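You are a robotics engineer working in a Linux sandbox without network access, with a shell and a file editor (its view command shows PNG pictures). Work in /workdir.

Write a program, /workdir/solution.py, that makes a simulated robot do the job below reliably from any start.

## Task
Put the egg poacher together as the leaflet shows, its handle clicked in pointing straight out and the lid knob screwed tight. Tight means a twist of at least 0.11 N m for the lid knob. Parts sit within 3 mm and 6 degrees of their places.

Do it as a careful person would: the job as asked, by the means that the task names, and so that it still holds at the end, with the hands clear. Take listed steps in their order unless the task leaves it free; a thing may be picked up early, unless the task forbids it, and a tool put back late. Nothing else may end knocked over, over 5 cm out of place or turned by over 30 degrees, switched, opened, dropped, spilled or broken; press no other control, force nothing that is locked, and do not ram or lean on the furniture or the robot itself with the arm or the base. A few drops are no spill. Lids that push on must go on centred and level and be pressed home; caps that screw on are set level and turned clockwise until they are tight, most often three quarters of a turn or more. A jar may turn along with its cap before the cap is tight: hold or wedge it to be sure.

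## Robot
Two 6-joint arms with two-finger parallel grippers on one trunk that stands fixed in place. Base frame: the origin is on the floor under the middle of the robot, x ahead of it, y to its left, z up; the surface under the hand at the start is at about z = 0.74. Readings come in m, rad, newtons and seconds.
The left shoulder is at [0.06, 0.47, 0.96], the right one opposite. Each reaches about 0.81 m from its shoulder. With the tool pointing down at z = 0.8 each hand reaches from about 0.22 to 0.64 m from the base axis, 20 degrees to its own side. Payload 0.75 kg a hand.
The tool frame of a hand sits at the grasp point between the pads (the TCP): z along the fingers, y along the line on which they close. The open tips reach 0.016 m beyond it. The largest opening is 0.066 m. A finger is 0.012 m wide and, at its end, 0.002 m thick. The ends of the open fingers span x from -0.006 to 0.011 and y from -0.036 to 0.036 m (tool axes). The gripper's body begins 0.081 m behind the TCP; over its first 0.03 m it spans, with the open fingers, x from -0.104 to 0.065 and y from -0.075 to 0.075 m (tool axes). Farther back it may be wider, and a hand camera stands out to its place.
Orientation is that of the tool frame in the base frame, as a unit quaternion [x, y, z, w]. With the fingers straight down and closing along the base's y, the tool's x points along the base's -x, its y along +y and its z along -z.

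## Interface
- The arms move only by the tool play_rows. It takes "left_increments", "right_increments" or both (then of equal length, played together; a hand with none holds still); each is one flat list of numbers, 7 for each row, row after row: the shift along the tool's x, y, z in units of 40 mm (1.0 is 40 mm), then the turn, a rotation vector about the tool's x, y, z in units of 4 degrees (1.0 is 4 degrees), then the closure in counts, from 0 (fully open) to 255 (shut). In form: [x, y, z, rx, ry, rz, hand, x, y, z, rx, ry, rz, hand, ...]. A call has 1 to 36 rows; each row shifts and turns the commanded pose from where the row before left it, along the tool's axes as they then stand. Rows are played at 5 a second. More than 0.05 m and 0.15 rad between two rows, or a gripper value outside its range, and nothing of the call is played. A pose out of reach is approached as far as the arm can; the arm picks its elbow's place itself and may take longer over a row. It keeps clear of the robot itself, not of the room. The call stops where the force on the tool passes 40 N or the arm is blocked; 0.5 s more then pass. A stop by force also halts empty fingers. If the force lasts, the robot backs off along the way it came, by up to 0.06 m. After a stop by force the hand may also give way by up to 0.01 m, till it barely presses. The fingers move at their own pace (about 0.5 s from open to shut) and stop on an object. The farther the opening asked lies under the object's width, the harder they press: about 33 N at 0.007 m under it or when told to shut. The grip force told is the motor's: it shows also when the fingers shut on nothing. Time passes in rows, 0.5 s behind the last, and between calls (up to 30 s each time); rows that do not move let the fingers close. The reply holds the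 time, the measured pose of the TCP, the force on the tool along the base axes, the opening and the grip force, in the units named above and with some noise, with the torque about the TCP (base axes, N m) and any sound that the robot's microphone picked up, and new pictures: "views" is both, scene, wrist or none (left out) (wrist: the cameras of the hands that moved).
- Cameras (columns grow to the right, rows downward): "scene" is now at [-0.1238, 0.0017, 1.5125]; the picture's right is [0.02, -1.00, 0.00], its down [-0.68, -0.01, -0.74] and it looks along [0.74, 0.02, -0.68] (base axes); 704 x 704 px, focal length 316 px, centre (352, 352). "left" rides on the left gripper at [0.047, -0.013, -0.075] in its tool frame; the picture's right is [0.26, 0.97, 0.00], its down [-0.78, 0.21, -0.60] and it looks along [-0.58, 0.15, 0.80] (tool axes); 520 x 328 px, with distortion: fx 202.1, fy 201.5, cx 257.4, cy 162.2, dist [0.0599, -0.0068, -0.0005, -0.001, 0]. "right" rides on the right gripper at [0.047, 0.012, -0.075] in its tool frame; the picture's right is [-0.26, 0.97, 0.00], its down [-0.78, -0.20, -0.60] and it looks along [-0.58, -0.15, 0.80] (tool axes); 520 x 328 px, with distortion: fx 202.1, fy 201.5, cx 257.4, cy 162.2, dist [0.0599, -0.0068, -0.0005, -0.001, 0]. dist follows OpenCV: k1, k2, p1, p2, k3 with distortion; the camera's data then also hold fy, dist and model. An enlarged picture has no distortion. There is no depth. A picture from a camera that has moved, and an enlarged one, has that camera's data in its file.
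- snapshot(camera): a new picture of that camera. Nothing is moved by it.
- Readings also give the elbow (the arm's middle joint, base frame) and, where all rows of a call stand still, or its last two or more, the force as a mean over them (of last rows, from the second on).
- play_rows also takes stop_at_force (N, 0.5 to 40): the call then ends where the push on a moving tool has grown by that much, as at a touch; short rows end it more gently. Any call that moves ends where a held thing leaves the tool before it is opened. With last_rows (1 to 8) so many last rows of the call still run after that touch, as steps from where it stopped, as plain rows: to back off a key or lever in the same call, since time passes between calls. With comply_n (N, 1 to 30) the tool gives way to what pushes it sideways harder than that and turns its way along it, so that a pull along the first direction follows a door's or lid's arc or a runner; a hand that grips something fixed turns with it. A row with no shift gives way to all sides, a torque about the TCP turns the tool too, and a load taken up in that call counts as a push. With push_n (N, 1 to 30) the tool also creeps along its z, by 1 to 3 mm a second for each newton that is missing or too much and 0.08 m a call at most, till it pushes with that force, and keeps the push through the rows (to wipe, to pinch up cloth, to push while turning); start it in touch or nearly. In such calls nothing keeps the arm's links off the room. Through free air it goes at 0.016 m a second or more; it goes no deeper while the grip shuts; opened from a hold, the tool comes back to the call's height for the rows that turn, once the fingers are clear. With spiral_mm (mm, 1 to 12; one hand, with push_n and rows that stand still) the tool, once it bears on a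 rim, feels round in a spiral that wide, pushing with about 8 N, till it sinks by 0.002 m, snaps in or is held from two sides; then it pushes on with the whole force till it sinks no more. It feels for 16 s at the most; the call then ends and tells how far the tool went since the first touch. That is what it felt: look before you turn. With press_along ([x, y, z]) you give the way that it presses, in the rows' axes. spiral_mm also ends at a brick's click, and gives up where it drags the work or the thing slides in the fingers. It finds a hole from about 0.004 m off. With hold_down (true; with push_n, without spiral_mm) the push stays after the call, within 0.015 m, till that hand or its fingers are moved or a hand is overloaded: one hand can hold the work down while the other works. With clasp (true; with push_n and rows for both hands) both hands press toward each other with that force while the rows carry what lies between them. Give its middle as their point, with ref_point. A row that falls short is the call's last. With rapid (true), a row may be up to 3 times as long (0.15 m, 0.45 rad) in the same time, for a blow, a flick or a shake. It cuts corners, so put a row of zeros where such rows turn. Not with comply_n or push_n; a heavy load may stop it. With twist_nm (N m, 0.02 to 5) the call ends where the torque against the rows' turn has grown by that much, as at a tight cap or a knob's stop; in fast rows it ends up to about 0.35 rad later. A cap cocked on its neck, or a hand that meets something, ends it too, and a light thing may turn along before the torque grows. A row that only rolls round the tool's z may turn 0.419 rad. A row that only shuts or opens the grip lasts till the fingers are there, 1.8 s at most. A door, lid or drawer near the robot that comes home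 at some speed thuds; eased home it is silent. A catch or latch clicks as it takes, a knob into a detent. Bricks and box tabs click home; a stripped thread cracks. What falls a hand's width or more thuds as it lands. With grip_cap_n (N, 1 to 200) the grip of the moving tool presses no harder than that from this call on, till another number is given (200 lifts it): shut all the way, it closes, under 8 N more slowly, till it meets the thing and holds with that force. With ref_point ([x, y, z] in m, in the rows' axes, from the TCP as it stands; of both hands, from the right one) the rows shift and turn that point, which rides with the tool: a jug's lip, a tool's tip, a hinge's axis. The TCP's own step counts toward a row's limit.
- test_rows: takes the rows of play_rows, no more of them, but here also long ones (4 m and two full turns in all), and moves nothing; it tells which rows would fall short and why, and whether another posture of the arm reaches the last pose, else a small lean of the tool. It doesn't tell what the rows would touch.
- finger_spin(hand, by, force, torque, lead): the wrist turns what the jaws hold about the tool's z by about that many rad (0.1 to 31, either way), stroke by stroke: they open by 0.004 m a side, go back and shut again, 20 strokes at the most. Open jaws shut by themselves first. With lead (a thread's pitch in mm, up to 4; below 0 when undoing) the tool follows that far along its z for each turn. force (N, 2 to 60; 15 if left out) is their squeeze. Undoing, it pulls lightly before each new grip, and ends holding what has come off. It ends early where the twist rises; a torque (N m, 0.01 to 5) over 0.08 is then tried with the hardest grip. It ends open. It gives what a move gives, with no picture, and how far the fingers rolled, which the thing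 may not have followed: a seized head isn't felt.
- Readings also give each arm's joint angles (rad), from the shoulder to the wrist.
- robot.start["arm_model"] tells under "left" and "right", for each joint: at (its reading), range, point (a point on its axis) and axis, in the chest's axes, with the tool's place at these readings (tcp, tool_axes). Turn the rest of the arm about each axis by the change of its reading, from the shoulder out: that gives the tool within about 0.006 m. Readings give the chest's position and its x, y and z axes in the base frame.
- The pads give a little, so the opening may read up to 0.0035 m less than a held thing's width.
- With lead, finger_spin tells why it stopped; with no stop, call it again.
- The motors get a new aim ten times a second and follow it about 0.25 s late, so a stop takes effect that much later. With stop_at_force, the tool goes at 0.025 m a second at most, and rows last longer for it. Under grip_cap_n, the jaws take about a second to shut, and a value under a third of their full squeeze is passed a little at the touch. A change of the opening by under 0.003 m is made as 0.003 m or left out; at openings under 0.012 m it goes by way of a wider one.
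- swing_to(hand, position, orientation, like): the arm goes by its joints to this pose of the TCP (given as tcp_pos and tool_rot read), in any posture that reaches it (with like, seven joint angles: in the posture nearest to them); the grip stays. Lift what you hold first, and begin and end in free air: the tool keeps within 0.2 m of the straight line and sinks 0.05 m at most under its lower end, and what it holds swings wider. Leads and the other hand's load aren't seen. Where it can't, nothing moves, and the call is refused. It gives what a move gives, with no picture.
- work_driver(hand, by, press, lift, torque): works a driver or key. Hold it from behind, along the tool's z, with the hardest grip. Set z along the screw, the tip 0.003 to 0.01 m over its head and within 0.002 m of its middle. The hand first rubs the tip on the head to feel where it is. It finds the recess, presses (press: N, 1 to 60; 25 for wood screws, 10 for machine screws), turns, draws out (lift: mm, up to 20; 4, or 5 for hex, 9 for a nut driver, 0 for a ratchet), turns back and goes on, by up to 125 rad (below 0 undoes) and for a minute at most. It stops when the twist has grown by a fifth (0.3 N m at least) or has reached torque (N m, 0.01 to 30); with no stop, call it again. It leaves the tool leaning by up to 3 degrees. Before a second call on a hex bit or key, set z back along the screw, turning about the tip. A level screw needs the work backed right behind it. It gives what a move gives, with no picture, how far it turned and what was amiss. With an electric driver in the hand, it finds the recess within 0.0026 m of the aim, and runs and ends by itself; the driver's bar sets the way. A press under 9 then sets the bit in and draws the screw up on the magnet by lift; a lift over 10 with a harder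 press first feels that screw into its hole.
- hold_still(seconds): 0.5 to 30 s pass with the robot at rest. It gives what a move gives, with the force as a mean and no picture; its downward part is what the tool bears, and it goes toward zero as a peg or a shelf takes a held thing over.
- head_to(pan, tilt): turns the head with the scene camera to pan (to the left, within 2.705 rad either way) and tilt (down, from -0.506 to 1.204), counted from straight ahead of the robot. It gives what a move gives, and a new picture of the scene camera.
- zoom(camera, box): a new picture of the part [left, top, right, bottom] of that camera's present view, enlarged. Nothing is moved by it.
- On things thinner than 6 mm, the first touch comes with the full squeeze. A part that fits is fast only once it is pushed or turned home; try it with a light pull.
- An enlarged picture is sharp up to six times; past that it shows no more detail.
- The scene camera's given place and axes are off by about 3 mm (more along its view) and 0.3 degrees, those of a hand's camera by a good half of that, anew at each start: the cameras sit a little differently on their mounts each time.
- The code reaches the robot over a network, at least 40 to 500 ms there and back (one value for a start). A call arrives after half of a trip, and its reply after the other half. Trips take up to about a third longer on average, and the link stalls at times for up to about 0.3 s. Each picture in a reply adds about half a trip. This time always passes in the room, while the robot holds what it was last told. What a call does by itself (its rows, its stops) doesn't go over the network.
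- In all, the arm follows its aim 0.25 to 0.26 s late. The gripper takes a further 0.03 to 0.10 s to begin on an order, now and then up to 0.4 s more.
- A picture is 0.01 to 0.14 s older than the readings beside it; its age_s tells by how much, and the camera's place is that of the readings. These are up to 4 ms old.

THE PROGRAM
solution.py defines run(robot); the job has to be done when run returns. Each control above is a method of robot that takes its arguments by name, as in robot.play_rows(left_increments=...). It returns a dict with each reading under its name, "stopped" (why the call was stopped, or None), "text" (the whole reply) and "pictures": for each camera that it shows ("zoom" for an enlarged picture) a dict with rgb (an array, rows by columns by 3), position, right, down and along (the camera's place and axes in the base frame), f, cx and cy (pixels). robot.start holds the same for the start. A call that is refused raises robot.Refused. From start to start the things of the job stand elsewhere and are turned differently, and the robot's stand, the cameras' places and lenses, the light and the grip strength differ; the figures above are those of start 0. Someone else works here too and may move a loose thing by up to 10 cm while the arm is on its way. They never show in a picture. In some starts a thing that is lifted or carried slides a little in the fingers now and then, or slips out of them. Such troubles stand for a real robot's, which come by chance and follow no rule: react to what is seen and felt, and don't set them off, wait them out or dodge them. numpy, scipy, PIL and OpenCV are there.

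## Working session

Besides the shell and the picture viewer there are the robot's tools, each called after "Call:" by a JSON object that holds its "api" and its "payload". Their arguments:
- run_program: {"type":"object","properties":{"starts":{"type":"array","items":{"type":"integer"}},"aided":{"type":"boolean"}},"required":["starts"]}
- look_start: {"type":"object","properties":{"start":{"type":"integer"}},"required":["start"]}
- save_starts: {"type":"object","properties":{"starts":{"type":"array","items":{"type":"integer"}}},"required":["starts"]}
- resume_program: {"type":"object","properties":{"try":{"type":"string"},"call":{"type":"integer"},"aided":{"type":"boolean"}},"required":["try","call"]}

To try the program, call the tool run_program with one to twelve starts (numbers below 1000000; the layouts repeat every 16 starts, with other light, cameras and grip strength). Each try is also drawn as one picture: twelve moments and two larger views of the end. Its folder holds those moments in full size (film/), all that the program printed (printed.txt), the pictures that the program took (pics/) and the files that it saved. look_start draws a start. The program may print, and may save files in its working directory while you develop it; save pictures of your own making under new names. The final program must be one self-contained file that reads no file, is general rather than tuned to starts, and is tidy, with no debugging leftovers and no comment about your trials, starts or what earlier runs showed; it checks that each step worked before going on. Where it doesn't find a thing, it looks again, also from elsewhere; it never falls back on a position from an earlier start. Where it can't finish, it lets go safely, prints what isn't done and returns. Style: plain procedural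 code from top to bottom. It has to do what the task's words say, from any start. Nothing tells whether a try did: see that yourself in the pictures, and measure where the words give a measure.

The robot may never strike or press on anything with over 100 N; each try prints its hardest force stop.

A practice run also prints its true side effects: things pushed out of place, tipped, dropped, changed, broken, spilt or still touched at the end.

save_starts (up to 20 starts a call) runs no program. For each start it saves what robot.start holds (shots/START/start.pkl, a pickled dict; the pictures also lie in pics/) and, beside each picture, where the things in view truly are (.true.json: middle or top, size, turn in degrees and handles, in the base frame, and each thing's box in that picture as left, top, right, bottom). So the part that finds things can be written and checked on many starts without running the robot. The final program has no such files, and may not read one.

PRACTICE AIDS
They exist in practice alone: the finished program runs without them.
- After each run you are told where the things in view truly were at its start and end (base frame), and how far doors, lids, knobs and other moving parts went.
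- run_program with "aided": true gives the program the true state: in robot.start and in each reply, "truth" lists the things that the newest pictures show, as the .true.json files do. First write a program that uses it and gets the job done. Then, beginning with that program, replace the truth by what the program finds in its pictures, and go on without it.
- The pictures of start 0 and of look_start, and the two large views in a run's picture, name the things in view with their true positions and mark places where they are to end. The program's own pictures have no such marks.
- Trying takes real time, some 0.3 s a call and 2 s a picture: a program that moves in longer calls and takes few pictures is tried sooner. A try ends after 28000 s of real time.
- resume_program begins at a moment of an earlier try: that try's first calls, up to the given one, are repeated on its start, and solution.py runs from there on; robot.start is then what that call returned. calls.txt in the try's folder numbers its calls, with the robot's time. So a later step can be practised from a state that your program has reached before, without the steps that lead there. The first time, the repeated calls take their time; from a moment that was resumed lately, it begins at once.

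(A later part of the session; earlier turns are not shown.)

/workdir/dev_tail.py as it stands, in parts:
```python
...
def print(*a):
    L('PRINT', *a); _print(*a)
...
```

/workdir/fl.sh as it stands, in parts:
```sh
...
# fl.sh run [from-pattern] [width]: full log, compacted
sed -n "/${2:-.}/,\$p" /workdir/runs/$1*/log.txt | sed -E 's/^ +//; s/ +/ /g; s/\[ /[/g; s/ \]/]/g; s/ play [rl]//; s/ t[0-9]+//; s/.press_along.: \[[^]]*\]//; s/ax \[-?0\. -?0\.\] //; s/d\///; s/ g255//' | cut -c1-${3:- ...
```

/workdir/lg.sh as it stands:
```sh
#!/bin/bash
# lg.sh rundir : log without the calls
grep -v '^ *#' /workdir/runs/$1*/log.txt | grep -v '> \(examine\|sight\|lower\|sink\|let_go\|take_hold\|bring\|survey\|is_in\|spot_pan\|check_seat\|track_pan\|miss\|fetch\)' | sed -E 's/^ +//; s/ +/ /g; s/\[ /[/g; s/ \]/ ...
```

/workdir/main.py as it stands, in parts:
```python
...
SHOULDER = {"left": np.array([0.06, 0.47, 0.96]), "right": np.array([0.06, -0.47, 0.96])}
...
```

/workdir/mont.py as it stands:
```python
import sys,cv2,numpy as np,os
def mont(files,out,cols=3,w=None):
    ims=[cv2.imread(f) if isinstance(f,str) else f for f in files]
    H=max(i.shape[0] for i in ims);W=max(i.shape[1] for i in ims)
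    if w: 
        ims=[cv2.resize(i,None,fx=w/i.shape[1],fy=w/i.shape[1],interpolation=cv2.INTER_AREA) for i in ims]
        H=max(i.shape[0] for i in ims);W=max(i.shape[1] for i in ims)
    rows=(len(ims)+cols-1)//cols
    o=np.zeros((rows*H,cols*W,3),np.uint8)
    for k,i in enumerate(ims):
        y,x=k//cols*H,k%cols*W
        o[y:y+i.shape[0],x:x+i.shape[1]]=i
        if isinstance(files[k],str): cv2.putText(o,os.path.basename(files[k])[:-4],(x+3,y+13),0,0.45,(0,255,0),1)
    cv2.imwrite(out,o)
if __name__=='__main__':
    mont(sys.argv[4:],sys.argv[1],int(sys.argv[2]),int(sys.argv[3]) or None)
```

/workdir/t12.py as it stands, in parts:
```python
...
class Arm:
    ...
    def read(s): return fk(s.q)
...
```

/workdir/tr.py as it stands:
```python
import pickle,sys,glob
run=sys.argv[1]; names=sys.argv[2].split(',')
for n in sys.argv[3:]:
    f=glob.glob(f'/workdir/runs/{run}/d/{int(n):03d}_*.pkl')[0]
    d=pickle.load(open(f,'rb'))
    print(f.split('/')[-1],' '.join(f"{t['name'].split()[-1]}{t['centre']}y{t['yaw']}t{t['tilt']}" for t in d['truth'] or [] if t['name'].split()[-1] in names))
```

View /tmp/m.png

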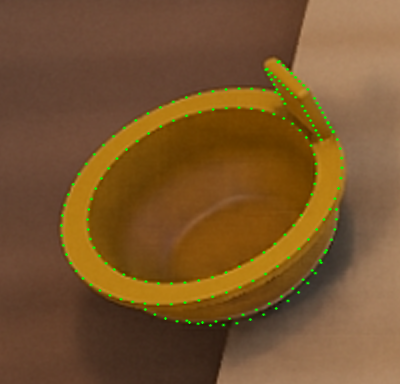

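Call:
{"api": "run_program", "payload": {"starts": [1,4,5,6,7,8,9,10], "aided": true}}

```text
start 1: the program ran to its end; ended at 1054 s after 677 calls; force stops 0; side effects: none; picture: runs/024_start1/film.png
truly, at the start (base frame, m): poacher insert middle [0.677, 0.305, 0.766], turned -167.0 degrees; poaching cup middle [0.354, 0.308, 0.762], turned -5.0 degrees; poaching cup middle [0.33, 0.213, 0.762], turned 139.0 degrees; poaching cup middle [0.34, 0.013, 0.762], turned 58.0 degrees; poaching cup middle [0.413, -0.203, 0.774], turned -12.0 degrees; glass poacher lid middle [0.602, -0.476, 0.785], turned 57.0 degrees; lid knob middle [0.335, -0.083, 0.754], turned -163.0 degrees; pan handle middle [0.425, -0.338, 0.775], turned -90.0 degrees; beech pastry board middle [0.55, -0.07, 0.756], turned -90.0 degrees; poacher pan middle [0.59, -0.038, 0.781], turned -90.0 degrees
truly, at the end (base frame, m): poacher insert middle [0.466, -0.135, 0.808], turned -171.0 degrees; poaching cup middle [0.497, -0.093, 0.795], turned 54.0 degrees; poaching cup middle [0.435, -0.177, 0.795], turned -127.0 degrees; poaching cup middle [0.424, -0.105, 0.795], turned 145.0 degrees; poaching cup middle [0.507, -0.165, 0.795], turned -35.0 degrees; glass poacher lid middle [0.466, -0.135, 0.836], turned 66.0 degrees; lid knob middle [0.466, -0.135, 0.872], turned -165.0 degrees; pan handle middle [0.497, -0.317, 0.791], turned -80.0 degrees; pepper pot middle [0.305, -0.755, 0.773], turned -90.0 degrees; salt pot middle [0.305, -0.835, 0.773], turned -90.0 degrees
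Mishap: the right hand was stopped: stopped in row 6 (right hand): the held thing left the tool; the commanded pose is now the measured one
The egg poacher is put together.

start 4: the program ran to its end; ended at 1453 s after 871 calls; force stops 0; side effects: none; picture: runs/024_start4/film.png
truly, at the start (base frame, m): poacher insert middle [0.574, 0.191, 0.766], turned 68.0 degrees; poaching cup middle [0.372, 0.206, 0.767], turned 167.0 degrees; poaching cup middle [0.344, 0.004, 0.762], turned -96.0 degrees; poaching cup middle [0.432, -0.078, 0.774], turned 87.0 degrees; poaching cup middle [0.328, -0.223, 0.762], turned 96.0 degrees; glass poacher lid middle [0.667, -0.557, 0.782], turned 85.0 degrees; lid knob middle [0.337, -0.392, 0.754], turned -31.0 degrees; pan handle middle [0.425, -0.438, 0.775], turned -90.0 degrees; beech pastry board middle [0.55, -0.17, 0.756], turned -90.0 degrees; poacher pan middle [0.59, -0.138, 0.781], turned -90.0 degrees
truly, at the end (base frame, m): poacher insert middle [0.496, -0.249, 0.808], turned 88.0 degrees; poaching cup middle [0.457, -0.284, 0.795], turned -137.0 degrees; poaching cup middle [0.532, -0.287, 0.795], turned -45.0 degrees; poaching cup middle [0.534, -0.213, 0.795], turned 43.0 degrees; poaching cup middle [0.46, -0.211, 0.795], turned 133.0 degrees; glass poacher lid middle [0.495, -0.248, 0.836], turned 102.0 degrees; lid knob middle [0.495, -0.248, 0.872], turned -23.0 degrees; pan handle middle [0.494, -0.433, 0.791], turned -90.0 degrees; pepper pot middle [0.305, -0.855, 0.773], turned -90.0 degrees
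Mishap: the pan has been moved
Mishap: the pan has been moved
Mishap: the pan has been moved
Mishap: the pan has been moved
Mishap: the pan has been moved
The egg poacher is put together.

start 5: the program ran to its end; ended at 1379 s after 749 calls; force stops 1, the hardest at 40 N; side effects: none; picture: runs/024_start5/film.png
truly, at the start (base frame, m): poacher insert middle [0.639, 0.143, 0.766], turned 92.0 degrees; poaching cup middle [0.383, -0.138, 0.762], turned -28.0 degrees; poaching cup middle [0.388, 0.191, 0.762], turned -85.0 degrees; poaching cup middle [0.411, 0.034, 0.762], turned 149.0 degrees; poaching cup middle [0.411, -0.26, 0.762], turned -6.0 degrees; glass poacher lid middle [0.687, -0.604, 0.784], turned 112.0 degrees; lid knob middle [0.419, -0.418, 0.754], turned -102.0 degrees; pan handle middle [0.475, -0.488, 0.775], turned -90.0 degrees; beech pastry board middle [0.6, -0.22, 0.756], turned -90.0 degrees; poacher pan middle [0.64, -0.188, 0.781], turned -90.0 degrees
truly, at the end (base frame, m): poacher insert middle [0.512, -0.284, 0.808], turned 87.0 degrees; poaching cup middle [0.546, -0.323, 0.795], turned -48.0 degrees; poaching cup middle [0.473, -0.32, 0.795], turned -138.0 degrees; poaching cup middle [0.477, -0.247, 0.795], turned 132.0 degrees; poaching cup middle [0.55, -0.249, 0.795], turned 41.0 degrees; glass poacher lid middle [0.513, -0.284, 0.836], turned 135.0 degrees; lid knob middle [0.513, -0.284, 0.872], turned -160.0 degrees; pan handle middle [0.505, -0.468, 0.791], turned -92.0 degrees; pepper pot middle [0.355, -0.905, 0.773], turned -90.0 degrees
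Mishap: the right hand was stopped: stopped in row 5 (right hand): the held thing left the tool; the commanded pose is now the measured one
Mishap: the right hand was stopped: stopped in row 7 (right hand): the held thing left the tool; the commanded pose is now the measured one
Mishap: the right hand was stopped: stopped in row 7 (right hand): the force on the tool passed its limit at 40 N (the readings are from after the stop); the commanded pose is now the measured one
The egg poacher is put together.

start 6: the program ran to its end; ended at 1597 s after 925 calls; force stops 0; side effects: none; picture: runs/024_start6/film.png
truly, at the start (base frame, m): poacher insert middle [0.648, 0.272, 0.766], turned 81.0 degrees; poaching cup middle [0.454, 0.36, 0.774], turned -48.0 degrees; poaching cup middle [0.37, 0.204, 0.767], turned 99.0 degrees; poaching cup middle [0.431, -0.176, 0.774], turned -36.0 degrees; poaching cup middle [0.354, -0.058, 0.762], turned -60.0 degrees; glass poacher lid middle [0.644, -0.475, 0.783], turned -117.0 degrees; lid knob middle [0.364, -0.27, 0.754], turned -167.0 degrees; pan handle middle [0.425, -0.338, 0.775], turned -90.0 degrees; beech pastry board middle [0.55, -0.07, 0.756], turned -90.0 degrees; poacher pan middle [0.59, -0.038, 0.781], turned -90.0 degrees
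truly, at the end (base frame, m): poacher insert middle [0.468, -0.163, 0.808], turned 108.0 degrees; poaching cup middle [0.492, -0.116, 0.795], turned 65.0 degrees; poaching cup middle [0.421, -0.14, 0.795], turned 155.0 degrees; poaching cup middle [0.514, -0.186, 0.795], turned -25.0 degrees; poaching cup middle [0.444, -0.209, 0.795], turned -116.0 degrees; glass poacher lid middle [0.467, -0.163, 0.836], turned -108.0 degrees; lid knob middle [0.467, -0.163, 0.872], turned -167.0 degrees; pan handle middle [0.522, -0.339, 0.791], turned -72.0 degrees; pepper pot middle [0.305, -0.755, 0.773], turned -90.0 degrees; salt pot middle [0.305, -0.835, 0.773], turned -90.0 degrees
Mishap: the right hand does not get down to the handle
Mishap: the handle does not click in
The egg poacher is put together.

start 7: the program ran to its end; ended at 3311 s after 1764 calls; force stops 0; side effects: none; picture: runs/024_start7/film.png
truly, at the start (base frame, m): poacher insert middle [0.586, 0.298, 0.766], turned 97.0 degrees; poaching cup middle [0.396, 0.339, 0.774], turned -175.0 degrees; poaching cup middle [0.432, 0.217, 0.774], turned -180.0 degrees; poaching cup middle [0.343, 0.161, 0.762], turned 89.0 degrees; poaching cup middle [0.418, -0.003, 0.774], turned 94.0 degrees; glass poacher lid middle [0.591, -0.427, 0.785], turned -107.0 degrees; lid knob middle [0.362, -0.153, 0.754], turned 22.0 degrees; pan handle middle [0.425, -0.337, 0.775], turned -90.0 degrees; beech pastry board middle [0.55, -0.07, 0.756], turned -90.0 degrees; poacher pan middle [0.59, -0.038, 0.781], turned -90.0 degrees
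truly, at the end (base frame, m): poacher insert middle [0.586, 0.298, 0.766], turned 97.0 degrees; poaching cup middle [0.396, 0.339, 0.774], turned -175.0 degrees; poaching cup middle [0.432, 0.217, 0.774], turned -180.0 degrees; poaching cup middle [0.343, 0.161, 0.762], turned 89.0 degrees; poaching cup middle [0.299, -0.005, 0.762], turned 75.0 degrees; glass poacher lid middle [0.591, -0.427, 0.785], turned -107.0 degrees; lid knob middle [0.322, -0.159, 0.754], turned 30.0 degrees; pan handle middle [0.425, -0.337, 0.775], turned -90.0 degrees; poacher pan middle [0.463, -0.133, 0.781], turned -101.0 degrees; beech pastry board middle [0.55, -0.07, 0.756], turned -90.0 degrees; leaflet middle [0.82, -0.07, 0.873], turned -90.0 degrees
Not done: the handle is not fitted; the insert is not fitted; the cup 1 is not fitted; the cup 2 is not fitted; the cup 3 is not fitted; the cup 4 is not fitted; the lid is not fitted; the knob is not fitted; the knob is not tight

start 8: the program ran to its end; ended at 1032 s after 692 calls; force stops 2, the hardest at 40 N; side effects: none; picture: runs/024_start8/film.png
truly, at the start (base frame, m): poacher insert middle [0.625, 0.286, 0.766], turned -105.0 degrees; poaching cup middle [0.451, 0.131, 0.774], turned 111.0 degrees; poaching cup middle [0.346, 0.359, 0.762], turned -158.0 degrees; poaching cup middle [0.328, 0.1, 0.762], turned 156.0 degrees; poaching cup middle [0.398, -0.079, 0.774], turned -119.0 degrees; glass poacher lid middle [0.613, -0.434, 0.785], turned 108.0 degrees; lid knob middle [0.34, -0.324, 0.754], turned -88.0 degrees; pan handle middle [0.425, -0.338, 0.775], turned -90.0 degrees; beech pastry board middle [0.55, -0.07, 0.756], turned -90.0 degrees; poacher pan middle [0.59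, -0.038, 0.781], turned -90.0 degrees
truly, at the end (base frame, m): poacher insert middle [0.457, -0.134, 0.808], turned -84.0 degrees; poaching cup middle [0.417, -0.102, 0.795], turned 142.0 degrees; poaching cup middle [0.489, -0.094, 0.795], turned 50.0 degrees; poaching cup middle [0.425, -0.174, 0.795], turned -128.0 degrees; poaching cup middle [0.498, -0.167, 0.795], turned -38.0 degrees; glass poacher lid middle [0.458, -0.134, 0.836], turned -130.0 degrees; lid knob middle [0.458, -0.134, 0.872], turned -170.0 degrees; pan handle middle [0.473, -0.319, 0.791], turned -85.0 degrees; pepper pot middle [0.305, -0.755, 0.773], turned -90.0 degrees; salt pot middle [0.305, -0.835, 0.773], turned -90.0 degrees
Mishap: the right hand was stopped: stopped in row 3 (right hand): the force on the tool passed its limit at 40 N (the readings are from after the stop); the commanded pose is now the measured one
While clearing the hands: the right hand was stopped: stopped in row 3 (right hand): the force on the tool passed its limit at 40 N (the readings are from after the stop); the commanded pose is now the measured one
The egg poacher is put together.

start 9: the program ran to its end; ended at 1955 s after 1143 calls; force stops 0; side effects: none; picture: runs/024_start9/film.png
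truly, at the start (base frame, m): poacher insert middle [0.615, 0.231, 0.766], turned -98.0 degrees; poaching cup middle [0.432, 0.215, 0.774], turned 0.0 degrees; poaching cup middle [0.35, 0.184, 0.762], turned -95.0 degrees; poaching cup middle [0.329, 0.027, 0.762], turned -71.0 degrees; poaching cup middle [0.37, -0.136, 0.767], turned -123.0 degrees; glass poacher lid middle [0.567, -0.479, 0.785], turned -7.0 degrees; lid knob middle [0.342, -0.307, 0.754], turned -106.0 degrees; pan handle middle [0.425, -0.438, 0.775], turned -90.0 degrees; beech pastry board middle [0.55, -0.17, 0.756], turned -90.0 degrees; poacher pan middle [0.59, -0.138, 0.781], turned -90.0 degrees
truly, at the end (base frame, m): poacher insert middle [0.445, -0.149, 0.808], turned -178.0 degrees; poaching cup middle [0.481, -0.111, 0.795], turned 48.0 degrees; poaching cup middle [0.409, -0.187, 0.795], turned -132.0 degrees; poaching cup middle [0.482, -0.185, 0.795], turned -43.0 degrees; poaching cup middle [0.406, -0.114, 0.795], turned 137.0 degrees; glass poacher lid middle [0.62, -0.305, 0.785], turned 125.0 degrees; lid knob middle [0.314, -0.223, 0.754], turned -136.0 degrees; pan handle middle [0.453, -0.334, 0.791], turned -86.0 degrees; beech pastry board middle [0.55, -0.17, 0.756], turned -90.0 degrees; leaflet middle [0.837, -0.199, 0.873], turned -87.0 degrees; poacher pan middle [0.445, -0.163, 0.781], turned -87.0 degrees
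Mishap: the insert does not go into its seat
Mishap: the cup 3 does not show in the right hand
Mishap: the pan is not to be seen
Mishap: the pan is not to be seen
Mishap: the pan is not to be seen
Mishap: the pan is not to be seen
Mishap: the pan is not to be seen
Mishap: the pan is not to be seen
Mishap: the pan is not to be seen
Mishap: the pan is not to be seen
Mishap: the pan is not to be seen
Mishap: the pan is not to be seen
Mishap: the pan has been moved
Mishap: the pan is not to be seen
Mishap: the pan has been moved
Mishap: the pan has been moved
Mishap: the pan has been moved
Mishap: the pan has been moved
Mishap: the pan has been moved
Mishap: the pan has been moved
Mishap: the pan has been moved
Not done: the lid is not fitted; the knob is not fitted; the knob is not tight

start 10: the program ran to its end; ended at 1619 s after 918 calls; force stops 0; side effects: none; picture: runs/024_start10/film.png
truly, at the start (base frame, m): poacher insert middle [0.637, 0.258, 0.766], turned -92.0 degrees; poaching cup middle [0.342, 0.28, 0.762], turned 90.0 degrees; poaching cup middle [0.346, -0.018, 0.762], turned -5.0 degrees; poaching cup middle [0.428, 0.176, 0.774], turned -145.0 degrees; poaching cup middle [0.432, -0.029, 0.774], turned 180.0 degrees; glass poacher lid middle [0.696, -0.466, 0.784], turned -95.0 degrees; lid knob middle [0.419, -0.137, 0.766], turned 98.0 degrees; pan handle middle [0.425, -0.388, 0.775], turned -90.0 degrees; poacher pan middle [0.59, -0.088, 0.781], turned -90.0 degrees; beech pastry board middle [0.55, -0.12, 0.756], turned -90.0 degrees
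truly, at the end (base frame, m): poacher insert middle [0.532, -0.251, 0.808], turned -96.0 degrees; poaching cup middle [0.573, -0.218, 0.795], turned 40.0 degrees; poaching cup middle [0.564, -0.291, 0.795], turned -52.0 degrees; poaching cup middle [0.491, -0.283, 0.795], turned -141.0 degrees; poaching cup middle [0.499, -0.21, 0.795], turned 129.0 degrees; glass poacher lid middle [0.531, -0.251, 0.836], turned -55.0 degrees; lid knob middle [0.531, -0.251, 0.872], turned 86.0 degrees; pan handle middle [0.515, -0.435, 0.791], turned -95.0 degrees; pepper pot middle [0.305, -0.805, 0.773], turned -90.0 degrees; salt pot middle [0.305, -0.885, 0.773], turned -90.0 degrees
Mishap: the left hand was stopped: stopped in row 4 (left hand): the held thing left the tool; the commanded pose is now the measured one
Mishap: the pan has been moved
The egg poacher is put together.
```

```bash
cd /workdir; ./lg.sh 024_start7 130 | grep -v "_see_\|_load_\|^short" | head -50
```

```text
STATE 1 real 2s
001_exam_pan score 0.66 [591.8 -23.3 756.1] yaw -89.0 0.66
002_exam_insert score 0.90 [589.5 299.4 752.6] yaw 97.1 ax [-0.2 0.2] 0.90
003_exam_lid score 0.84 [597.5 -426.3 754.5] yaw 1.0 ax [-0.4 0.3] 0.84
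004_exam_handle score 0.82 [437.8 -273.2 752.4] yaw -90.2 ax [-0.2 0.7] 0.82
005_exam_cup1 score 0.86 [347.2 161.9 739.5] yaw 89.6 ax [-0.3 0.2] 0.86
006_exam_cup2 score 0.85 [399.3 339.9 751.3] yaw -174.4 ax [-0.1 0.1] 0.85
007_exam_cup3 score 0.88 [423.1 -2. 751.6] yaw 94.4 ax [-0.2 0.3] 0.89
008_exam_cup4 score 0.85 [436.4 218.3 750.9] yaw 177.8 ax [-0.1 0.3] 0.85
009_exam_knob score 0.74 [367.4 -152.5 741.2] yaw 22.8 ax [-1.7 1.] 0.74
> shift cup 3 
> set_down left [298. -4. 740.] yaw 75.0 ax [0. 0.]
STATE 49 real 90s
014_exam_pan score 0.66 [591.8 -23.3 756.2] yaw -89.0 0.66
015_exam_cup3 score 0.87 [303.4 -4.2 740.2] yaw 76.7 ax [-0.2 0.2] 0.87
> shift knob 
> set_down right [322. -164. 740.] yaw 60.0 ax [0. 0.]
STATE 90 real 149s
021_exam_pan score 0.66 [591.7 -23.3 756.2] yaw -89.0 0.66
022_exam_knob score 0.79 [327. -159. 742.3] yaw 0.5 ax [-1.7 1.5] 0.79
> draw_pan [471.7 -127.3 756.2] yaw -89.0 ax [0. 0.]
STATE 130 real 227s
026_exam_pan score 0.65 [473.5 -124.2 754.9] yaw -90.6 0.65
> draw_pan [469.5 -124.2 754.9] yaw -90.6 ax [0. 0.]
STATE 151 real 263s
029_exam_pan score 0.64 [473.7 -124.4 754.8] yaw -90.5 0.64
> draw_pan [469.7 -124.4 754.8] yaw -90.5 ax [0. 0.]
STATE 173 real 299s
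032_exam_pan score 0.65 [473.4 -124.6 754.9] yaw -90.8 0.65
> draw_pan [469.4 -124.6 754.9] yaw -90.8 ax [0. 0.]
STATE 194 real 333s
035_exam_pan score 0.64 [473.4 -124.5 754.8] yaw -90.8 0.64
> draw_pan [469.4 -124.5 754.8] yaw -90.8 ax [0. 0.]
STATE 215 real 366s
038_exam_pan score 0.63 [473.4 -124.5 754.8] yaw -90.8 0.63
> draw_pan [469.4 -124.5 754.8] yaw -90.8 ax [0. 0.]
STATE 235 real 400s
041_exam_pan score 0.64 [473.6 -124.9 754.9] yaw -90.8 0.64
> draw_pan [469.6 -124.9 754.9] yaw -90.8 ax [0. 0.]
STATE 257 real 440s
044_exam_pan score 0.64 [473.5 -125. 754.9] yaw -90.8 0.64
> draw_pan [469.5 -125. 754.9] yaw -90.8 ax [0. 0.]
STATE 278 real 480s
047_exam_pan score 0.64 [473.7 -125.1 754.8] yaw -90.9 0.64
> draw_pan [469.7 -125.1 754.8] yaw -90.9 ax [0. 0.]
STATE 311 real 529s
051_exam_pan score 0.64 [473.7 -125.1 754.9] yaw -90.9 0.64
> draw_pan [469.7 -125.1 754.9] yaw -90.9 ax [0. 0.]
STATE 332 real 569s
054_exam_pan score 0.64 [473.7 -125.1 754.8] yaw -91.0 0.64
```

```bash
cd /workdir; for s in 5 8; do grep -B16 -A3 -m1 "passed its limit" runs/024_start$s/log.txt | sed -E 's/^ +//; s/ +/ /g; s/\[ /[/g; s/ \]/]/g; s/ play [rl]//; s/ M\[[^]]*\]//; s/ax \[-?0\. -?0\.\] //; s/.press_along.: \[[^]]*\]//' | cut -c1-170; echo; done
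```

```text
d/114_see_lid score 0.73 [685.9 -604. 748.7] yaw -1.9 ax [4. -5.7] moved [-8.3 -0.2 -10.7] [0.7 0.5 -0.1] lean [-0.7 -1.5]
#578 t1007 n4 d[12.4 -11.6 -22.4] g0 -> [682.5 -605.3 846.2] yaw -33.1 ax [-20.6 8.8] F[-11.5 1.9 -0.1] op 65.9 
> sight right lid
d/115_see_lid score 0.85 [685.6 -603.3 749.1] yaw -2.1 ax [3.9 -5.6] moved [-0.3 0.7 0.4] [-0.1 -0.1 -0.2] lean [-0.6 -1.4]
#580 t1010 n4 d[0. 0. 0.] g85 -> [682.9 -605.3 846.1] yaw -33.1 ax [-20.6 8.7] F[-4.8 1. 1.4] op 44.0 
> lower right [688.3 -608.2 807.5] yaw -19.4 ax [21.3 -10.3] 
#581 t1012 n3 d[7. -4.1 -11.6] g85 -> [690. -609.6 835.5] yaw -33.4 ax [-20.8 8.8] F[-11.7 3.9 1.3] op 44.0 
#582 t1014 n3 d[-0. 0.2 -8.4] g85 -> [690.8 -609.9 828.] yaw -33.4 ax [-20.7 8.8] F[-5.4 1.2 1.8] op 44.0 
#583 t1015 n2 d[-1. 0.7 -6.2] g85 -> [690.8 -611.3 821.6] yaw -34.1 ax [-21.3 9.4] F[5.1 -2. 0.5] op 44.0 
#584 t1016 n2 d[-1.2 1.8 -4.2] g85 -> [690.2 -610.7 818.9] yaw -33.7 ax [-21.4 9.2] F[2.2 -0.8 2.1] op 44.0 
#585 t1018 n2 d[-0.9 1.5 -3.4] g85 -> [689.2 -608.1 814.] yaw -33.6 ax [-21.3 9.1] F[4.3 -1.4 2.4] op 44.0 
#586 t1019 n2 d[-0.4 -0.2 -2.5] g85 -> [688.6 -607.7 812.4] yaw -33.5 ax [-21.3 9.] F[4.4 -1.9 1.6] op 44.0 
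#587 t1020 n2 d[-0.1 -0.4 -2.5] g85 -> [688.5 -607.8 811.] yaw -33.5 ax [-21.3 9.] F[3.9 -0.4 1.7] op 44.0 
#588 t1022 n2 d[-0.2 -0.3 -2.5] g85 -> [687.7 -608.5 808.3] yaw -33.4 ax [-20.9 9.2] F[-11.3 1.9 2.3] op 44.0 
short [-0.6 -0.3 0.8]
#589 t1024 n4 d[0. 0. 0.] g255 -> [688.4 -606.8 808.4] yaw -33.4 ax [-20.9 9.1] F[-7.3 1.8 3.4] op 27.0 
#590 t1026 n7 d[-6.6 1.3 55.5] g255 -> [672.8 -610.8 809.9] yaw -33.5 ax [-17.6 8.7] F[-5.9 0.5 -3.7] op 27.0 stopped in row 7 (right hand): the force on the tool passed 
PRINT Mishap: the right hand was stopped: stopped in row 7 (right hand): the force on the tool passed its limit at 40 N (the readings are from after the stop); the comman
> clear_hands
#591 t1028 n7 d[1.6 -0.3 50.] g255 -> [667.9 -611.2 834.6] yaw -33.7 ax [-15.8 8.4] F[4.2 -1.4 -7.4] op 27.0 stops so far: 1, the hardest at 40 N

#518 t711 n4 d[3.1 -2.6 -24.4] g0 -> [621.9 -432. 854.2] yaw 15.6 ax [0.5 -1.9] F[1.3 -0.4 2.5] op 65.9 
> sight right lid
d/097_see_lid score 0.82 [613.2 -435. 752.7] yaw -0.4 moved [-0.5 0.5 0.4] [0. 0. -1.] lean [-0.7 -1.8]
#520 t713 n4 d[0. 0. 0.] g85 -> [621.4 -432.3 852.6] yaw 15.4 ax [0.7 -1.9] F[-2.7 0.1 2.] op 43.7 
> lower right [617.1 -434. 810.7] yaw 0.0 
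#521 t714 n3 d[-1.1 -1.3 -12.] g85 -> [621.4 -433.7 842.] yaw 14.7 ax [0.8 -1.9] F[1.6 0.3 3.5] op 43.7 
#522 t716 n3 d[-1.8 -0.1 -9.4] g85 -> [620.2 -434.3 831.3] yaw 14.4 ax [0.7 -1.8] F[-4. -0.2 1.6] op 43.7 
#523 t717 n2 d[-1.5 0.4 -6.2] g85 -> [619.7 -434.4 826.7] yaw 14.3 ax [0.7 -1.8] F[0.1 -0.8 3.] op 43.7 
#524 t718 n2 d[-1.3 0.4 -4.8] g85 -> [618.4 -436. 821.2] yaw 13.7 ax [0.8 -1.3] F[2.4 -0.9 2.2] op 43.7 
#525 t719 n2 d[-0.5 1.5 -3.1] g85 -> [617.8 -436.2 818.6] yaw 13.6 ax [0.8 -1.3] F[2.2 0.5 3.4] op 43.7 
#526 t720 n2 d[-0.2 1.6 -2.5] g85 -> [616.8 -434.1 815.3] yaw 13.6 ax [0.9 -1.4] F[2.7 -0.7 1.9] op 43.7 
#527 t721 n2 d[0.3 0.1 -2.5] g85 -> [616.7 -433.9 814.] yaw 13.4 ax [0.9 -1.5] F[0.7 1.2 1.9] op 43.7 
#528 t722 n2 d[0.2 -0. -2.5] g85 -> [615.9 -433.6 808.6] yaw 13.4 ax [1.3 -1.6] F[-4.9 -0.4 1.6] op 43.7 
short [-1.2 0.4 -2.1]
#529 t723 n4 d[0. 0. 0.] g255 -> [616. -433.5 808.5] yaw 13.6 ax [1.3 -1.6] F[-7.5 -1.7 3.3] op 27.4 
#530 t725 n7 d[-5.3 -0.2 55.7] g255 -> [594.1 -436.1 812.5] yaw 14.0 ax [6.2 -1.] F[27.4 0.4 -16.8] op 27.4 
#531 t726 n7 d[13.6 2.5 50.5] g255 -> [594.6 -437.3 812.7] yaw 14.2 ax [6.1 -0.6] F[0.9 -0.7 -5.2] op 27.4 stopped in row 3 (right hand): the force on the tool passed its
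PRINT Mishap: the right hand was stopped: stopped in row 3 (right hand): the force on the tool passed its limit at 40 N (the readings are from after the stop); the comman
> clear_hands
#532 t728 n7 d[3.1 0.2 49.9] g255 -> [586.2 -438.2 829.5] yaw 13.8 ax [9.6 -0.4] F[8.2 0. -13.3] op 27.4 stops so far: 1, the hardest at 40 N
```

```bash
cd /workdir; grep -A14 -m1 "passed its limit" runs/024_start8/log.txt | sed -E 's/^ +//; s/ +/ /g; s/\[ /[/g; s/ \]/]/g; s/ play [rl]//; s/ax \[-?0\. -?0\.\] //; s/.press_along.: \[[^]]*\]//' | cut -c1-170; python3 tr.py 024_start8 lid,handle,pan 97 98 99 100; python3 mont.py /tmp/m.png 2 520 runs/024_start8/d/{096,098,099}_*.jpg runs/024_start8/d/*exam_lid.jpg
```

```text
#531 t726 n7 d[13.6 2.5 50.5] g255 -> [594.6 -437.3 812.7] yaw 14.2 ax [6.1 -0.6] F[0.9 -0.7 -5.2] M[-0.04 -0.1 0.02] op 27.4 stopped in row 3 (right hand): the force on 
PRINT Mishap: the right hand was stopped: stopped in row 3 (right hand): the force on the tool passed its limit at 40 N (the readings are from after the stop); the comman
> clear_hands
#532 t728 n7 d[3.1 0.2 49.9] g255 -> [586.2 -438.2 829.5] yaw 13.8 ax [9.6 -0.4] F[8.2 0. -13.3] M[-0.2 -0.46 0.01] op 27.4 stops so far: 1, the hardest at 40 N
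#533 t730 n5 d[8.9 0.8 33.1] g255 -> [588.9 -438. 835.6] yaw 14.5 ax [9.2 -0.7] F[28.7 1.6 -17.1] M[-0.04 -0.2 0.03] op 27.5 stops so far: 1, the hardest at 40 N
> sight_load right
d/098_load_lid score 0.65 grasp changed [-8.6 -0.5 1.5] [0.1 -10.3 -0.1]
> set_down right [650. -452. 752.] yaw 105.0 ax [0. 0.]
#535 t732 n23 d[28.8 -45.2 25.3] g255 -> [587.3 -437.4 846.1] yaw 14.6 ax [10.1 -0.7] F[2.9 1.3 -1.7] M[-0.06 0.1 0.03] op 27.4 stopped in row 3 (right hand): the force o
PRINT While clearing the hands: the right hand was stopped: stopped in row 3 (right hand): the force on the tool passed its limit at 40 N (the readings are from after the
> clear_hands
#536 t734 n7 d[2.2 0.1 50.] g255 -> [581.8 -439.6 874.3] yaw 14.5 ax [12.7 -0.6] F[2.1 -0.5 -7.3] M[-0.05 -0.15 0.] op 27.4 stops so far: 2, the hardest at 40 N
#537 t735 n4 d[4.9 2.2 21.9] g255 -> [586.5 -437.6 895.6] yaw 15.0 ax [10.3 -0.6] F[3.3 -0.2 -7.1] M[-0.02 -0.17 -0.03] op 27.4 stops so far: 2, the hardest at 40 N
> sight_load right
d/099_load_lid score 0.67 grasp changed [0. -0. 0.1] [0. -0.4 0.1]
097_see_lid.pkl lid[0.613, -0.434, 0.785]y108.0t0 handle[0.506, -0.318, 0.791]y-78.0t0 pan[0.469, -0.151, 0.781]y-77.0t0
098_load_lid.pkl lid[0.585, -0.438, 0.812]y106.0t4 handle[0.475, -0.321, 0.791]y-84.0t0 pan[0.458, -0.15, 0.781]y-84.0t0
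099_load_lid.pkl lid[0.582, -0.438, 0.871]y106.0t3 handle[0.473, -0.321, 0.791]y-85.0t0 pan[0.457, -0.15, 0.781]y-85.0t0
100_load_lid.pkl lid[0.662, -0.448, 0.867]y-148.0t2 handle[0.473, -0.321, 0.791]y-85.0t0 pan[0.457, -0.15, 0.781]y-85.0t0
```

View /tmp/m.png

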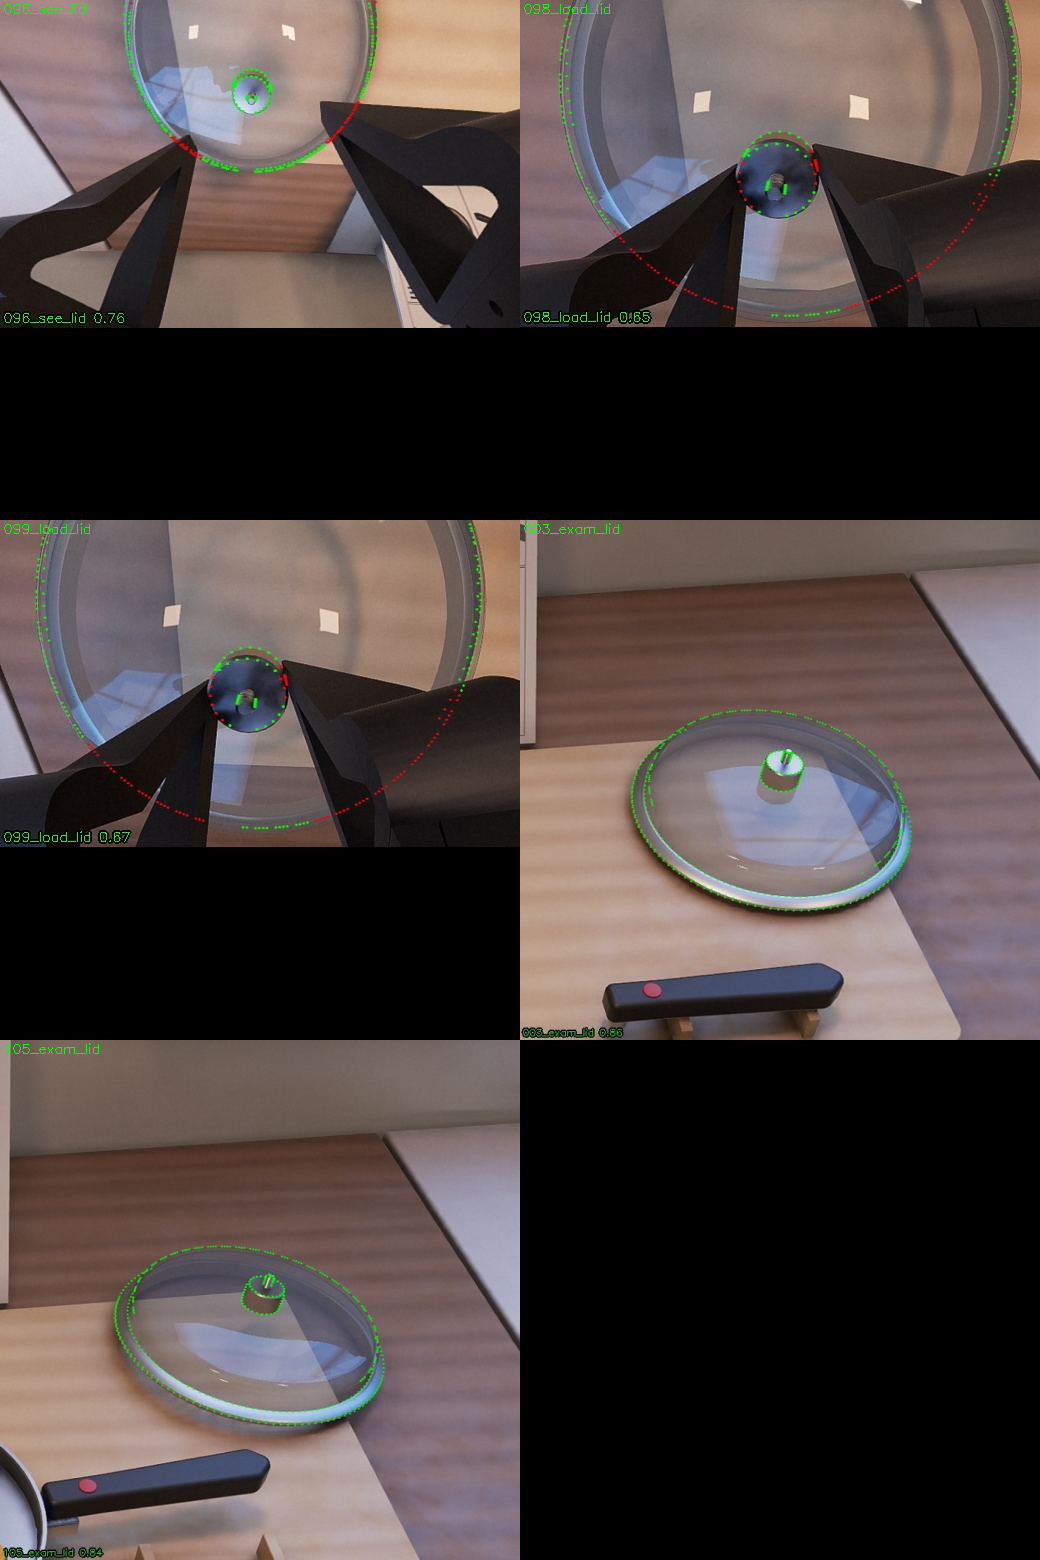

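```bash
cd /workdir; cat > t14.py <<'E'
import pickle,glob,re,numpy as np,sys
from main import *
for f in sorted(glob.glob('runs/01[345]*/log.txt')+glob.glob('runs/02[24]*/log.txt')):
    L=open(f).read().split('\n'); on=False
    for i,l in enumerate(L):
        if 'take_hold right lid' in l or 'pick_up right lid' in l: on=True
        if on and ' n4 d[0. 0. 0.] g255' in l:
            on=False
            for m in L[i:i+3]:
                if '#' in m:
                    m=re.sub(r' +',' ',m).replace('[ ','[').replace(' ]',']')
                    p=np.array(re.search(r'-> \[([^]]*)\]',m).group(1).split(),float)/1000; ax=np.radians(np.array(re.search(r'ax \[([^]]*)\]',m).group(1).split(),float))
                    w=p+.2*np.r_[np.sin(ax),np.sqrt(1-(np.sin(ax)**2).sum())]-SHOULDER['right']
                    print(f[5:15],re.search(r'd\[[^]]*\]',m).group(0),(p*1000).round(),f'w{np.linalg.norm(w):.3f}',re.search(r'F\[[^]]*\]',m).group(0),'STOP' if 'limit' in m else 'slip' if 'left the' in m else '')
E
python3 t14.py; grep -h "^ *pan \[" runs/024_start8/log.txt | cut -c1-60 | awk '{print $2,$3,$4,$5,$6,$7}' | tr '\n' ';'; grep exam_pan runs/024_start8/log.txt
```

```text
013_start0 d[0. 0. 0.] [ 686. -496.  810.] w0.572 F[-12.1 0.1 1.8] 
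013_start0 d[3.1 -0.2 59.9] [ 679. -495.  839.] w0.579 F[2.6 -1.1 -7.4] 
015_start0 d[0. 0. 0.] [ 685. -496.  810.] w0.564 F[-5.6 0.1 3.7] 
015_start0 d[-7.4 0.6 55.4] [ 670. -494.  836.] w0.560 F[14.4 -0.9 -6.3] 
015_start0 d[5. -1. 29.] [ 672. -493.  861.] w0.561 F[2.1 -0.3 -7.2] 
022_start2 d[0. 0. 0.] [ 604. -440.  811.] w0.545 F[-8.6 0.1 2.6] 
022_start2 d[-8.5 -0.3 55.3] [ 590. -442.  852.] w0.542 F[2.6 0.4 0.5] slip
022_start2 d[0. 0. 0.] [ 594. -441.  811.] w0.535 F[-0.5 -0.2 5.9] 
022_start2 d[-8.1 -0.5 55.3] [ 580. -443.  845.] w0.533 F[7.6 0.7 -6.4] 
022_start2 d[3.3 1.6 21.4] [ 582. -444.  865.] w0.533 F[6.7 0.5 -7.1] 
022_start2 d[0. 0. 0.] [ 576. -446.  810.] w0.516 F[-1.6 -1. 4.8] 
022_start2 d[-7.8 -0.3 55.4] [ 560. -446.  842.] w0.513 F[12. 1. -8.6] 
022_start2 d[5.3 -0.2 23.] [ 562. -446.  865.] w0.514 F[1.6 -0.3 -7.7] 
022_start3 d[0. 0. 0.] [ 690. -494.  808.] w0.582 F[10.3 0.6 3.4] 
022_start3 d[-7.5 0.2 55.4] [ 674. -494.  840.] w0.578 F[3.2 0.2 -6.4] 
022_start3 d[5.4 0.2 23.] [ 679. -493.  861.] w0.578 F[10.3 0. -6.9] 
024_start1 d[0. 0. 0.] [ 607. -475.  809.] w0.551 F[-4.6 0.2 1.6] 
024_start1 d[-8.2 0.2 55.3] [ 594. -475.  845.] w0.548 F[11.7 -0.3 -5.6] 
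024_start1 d[2.9 -0.3 19.2] [ 596. -475.  864.] w0.548 F[10.9 0.8 -5.2] 
024_start1 d[0. 0. 0.] [ 698. -465.  809.] w0.586 F[0.8 -0.8 2.9] 
024_start1 d[-8. -0.3 55.3] [ 685. -466.  840.] w0.583 F[16.4 0.8 -5.9] 
024_start1 d[3.4 0.3 24.3] [ 685. -466.  861.] w0.583 F[5. 0. -7.] 
024_start1 d[0. 0. 0.] [437.   4. 809.] w0.583 F[-8. -10.3 0.3] 
024_start1 d[-5.2 -6.6 55.3] [429.  -7. 842.] w0.579 F[9.3 12.9 -5.5] 
024_start1 d[1.6 2.9 22.2] [429.  -6. 859.] w0.581 F[1.6 1.7 -7.2] 
024_start4 d[0. 0. 0.] [ 670. -557.  807.] w0.570 F[-3. -1.5 2.4] 
024_start4 d[-7.5 1.1 55.4] [ 657. -554.  833.] w0.568 F[16.1 -2.4 -6.4] 
024_start4 d[3.1 -1.2 29.] [ 659. -554.  863.] w0.567 F[14.8 -1.6 -4.1] 
024_start5 d[0. 0. 0.] [ 688. -607.  808.] w0.568 F[-7.3 1.8 3.4] 
024_start5 d[-6.6 1.3 55.5] [ 673. -611.  810.] w0.565 F[-5.9 0.5 -3.7] STOP
024_start5 d[0. 0. 0.] [ 662. -555.  809.] w0.560 F[2.9 -0.3 7.5] 
024_start5 d[-7.4 1.1 55.4] [ 647. -552.  838.] w0.556 F[14.3 -2.4 -5.8] 
024_start5 d[4.9 -1.1 26.9] [ 649. -554.  860.] w0.556 F[7.9 -1.7 -6.9] 
024_start6 d[0. 0. 0.] [ 647. -480.  808.] w0.562 F[-6.5 -0.8 3.5] 
024_start6 d[-8.5 0.5 55.2] [ 635. -479.  842.] w0.560 F[14. -1.3 -6.8] 
024_start6 d[1.6 -0.9 21.5] [ 634. -478.  859.] w0.560 F[5.9 -1. -6.8] 
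024_start8 d[0. 0. 0.] [ 616. -434.  808.] w0.563 F[-7.5 -1.7 3.3] 
024_start8 d[-5.3 -0.2 55.7] [ 594. -436.  812.] w0.559 F[27.4 0.4 -16.8] 
024_start8 d[13.6 2.5 50.5] [ 595. -437.  813.] w0.559 F[0.9 -0.7 -5.2] STOP
024_start8 d[0. 0. 0.] [ 657. -457.  808.] w0.564 F[-9.5 -0.1 3.3] 
024_start8 d[-8. -0.2 55.3] [ 642. -457.  838.] w0.560 F[14.6 0.1 -6.1] 
024_start8 d[4.5 -0.2 24.4] [ 644. -456.  862.] w0.560 F[11.4 1.2 -5.8] 
024_start9 d[0. 0. 0.] [ 570. -478.  810.] w0.516 F[-1.1 -0.9 3.5] 
024_start9 d[-7.9 0.3 55.3] [ 556. -478.  846.] w0.514 F[9.9 -0.3 -5.9] 
024_start9 d[3.5 -0. 19.4] [ 558. -478.  866.] w0.513 F[12.5 0.2 -3.9] 
024_start9 d[0. 0. 0.] [ 451. -149.  865.] w0.515 F[3. 1.6 6.3] 
024_start9 d[-5.6 -4.8 55.4] [ 438. -158.  895.] w0.516 F[1.2 1.8 -9.1] 
024_start9 d[5.4 2.6 25.] [ 443. -154.  920.] w0.520 F[1.5 0.5 -7.4] 
024_start9 d[0. 0. 0.] [ 620. -308.  812.] w0.572 F[7.1 1.8 8.1] 
024_start9 d[-7.4 -2.1 55.4] [ 606. -312.  841.] w0.570 F[14.1 4.7 -6.2] 
024_start9 d[3.7 0.6 26.3] [ 609. -310.  867.] w0.569 F[11.9 3.2 -4.7] 
024_start9 d[0. 0. 0.] [ 621. -307.  812.] w0.573 F[8.2 2.3 6.4] 
024_start9 d[-7.4 -2.2 55.4] [ 606. -311.  842.] w0.569 F[11.4 2.2 -6.5] 
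024_start9 d[5. 1.1 24.1] [ 608. -310.  864.] w0.570 F[3.7 0.5 -7.1] 
024_start9 d[0. 0. 0.] [ 624. -307.  812.] w0.579 F[-13.1 -2.8 2.1] 
024_start9 d[-7.8 -2.3 55.3] [ 612. -310.  842.] w0.577 F[14.2 3.9 -6.6] 
024_start9 d[2.1 0.3 25.] [ 613. -310.  867.] w0.577 F[7.2 1.3 -7.3] 
024_start9 d[0. 0. 0.] [ 623. -308.  811.] w0.575 F[4. 1.3 6.4] 
024_start9 d[-7.7 -2. 55.3] [ 608. -311.  840.] w0.571 F[14.1 2.7 -5.7] 
024_start9 d[4.6 0.6 25.6] [ 609. -310.  863.] w0.572 F[10.6 3.1 -5.7] 
024_start9 d[0. 0. 0.] [ 613. -315.  812.] w0.564 F[7.8 1.8 8.8] 
024_start9 d[-7.4 -2. 55.4] [ 598. -319.  842.] w0.561 F[9.9 2. -6.7] 
024_start9 d[4.9 1. 25.6] [ 601. -318.  866.] w0.562 F[9.1 1.4 -5.8] 
[ 466.6 -139.8 757.1] yaw -76.7;[ 466.7 -139.8 757.1] yaw -77.0;[ 466.7 -139.8 757.1] yaw -77.2;[ 466.4 -139.9 757.1] yaw -77.4;[ 466.3 -140. 757.1] yaw -77.5;[ 466.6 -140.1 757.1] yaw -77.4;[ 466.8 -138.9 757. ] yaw;[ 466.8 -138.8 757. ] yaw;[ 466.5 -138.1 756.9] yaw -77.4;[ 456.5 -138.9 756.9] yaw -84.1;[ 456.9 -140.1 756.9] yaw -84.1;[ 458.8 -136.1 756.9] yaw -84.8;    d/001_exam_pan score 0.67 [589.3 -26.9 757.1] yaw -88.9 ax [-0.  0.] 0.67
    d/014_exam_pan score 0.68 [589.2 -26.9 757.2] yaw -88.9 ax [-0.  0.] 0.68
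    d/018_exam_pan score 0.65 [ 469.3 -139.5  757.1] yaw -78.1 ax [-0.  0.] 0.64
```

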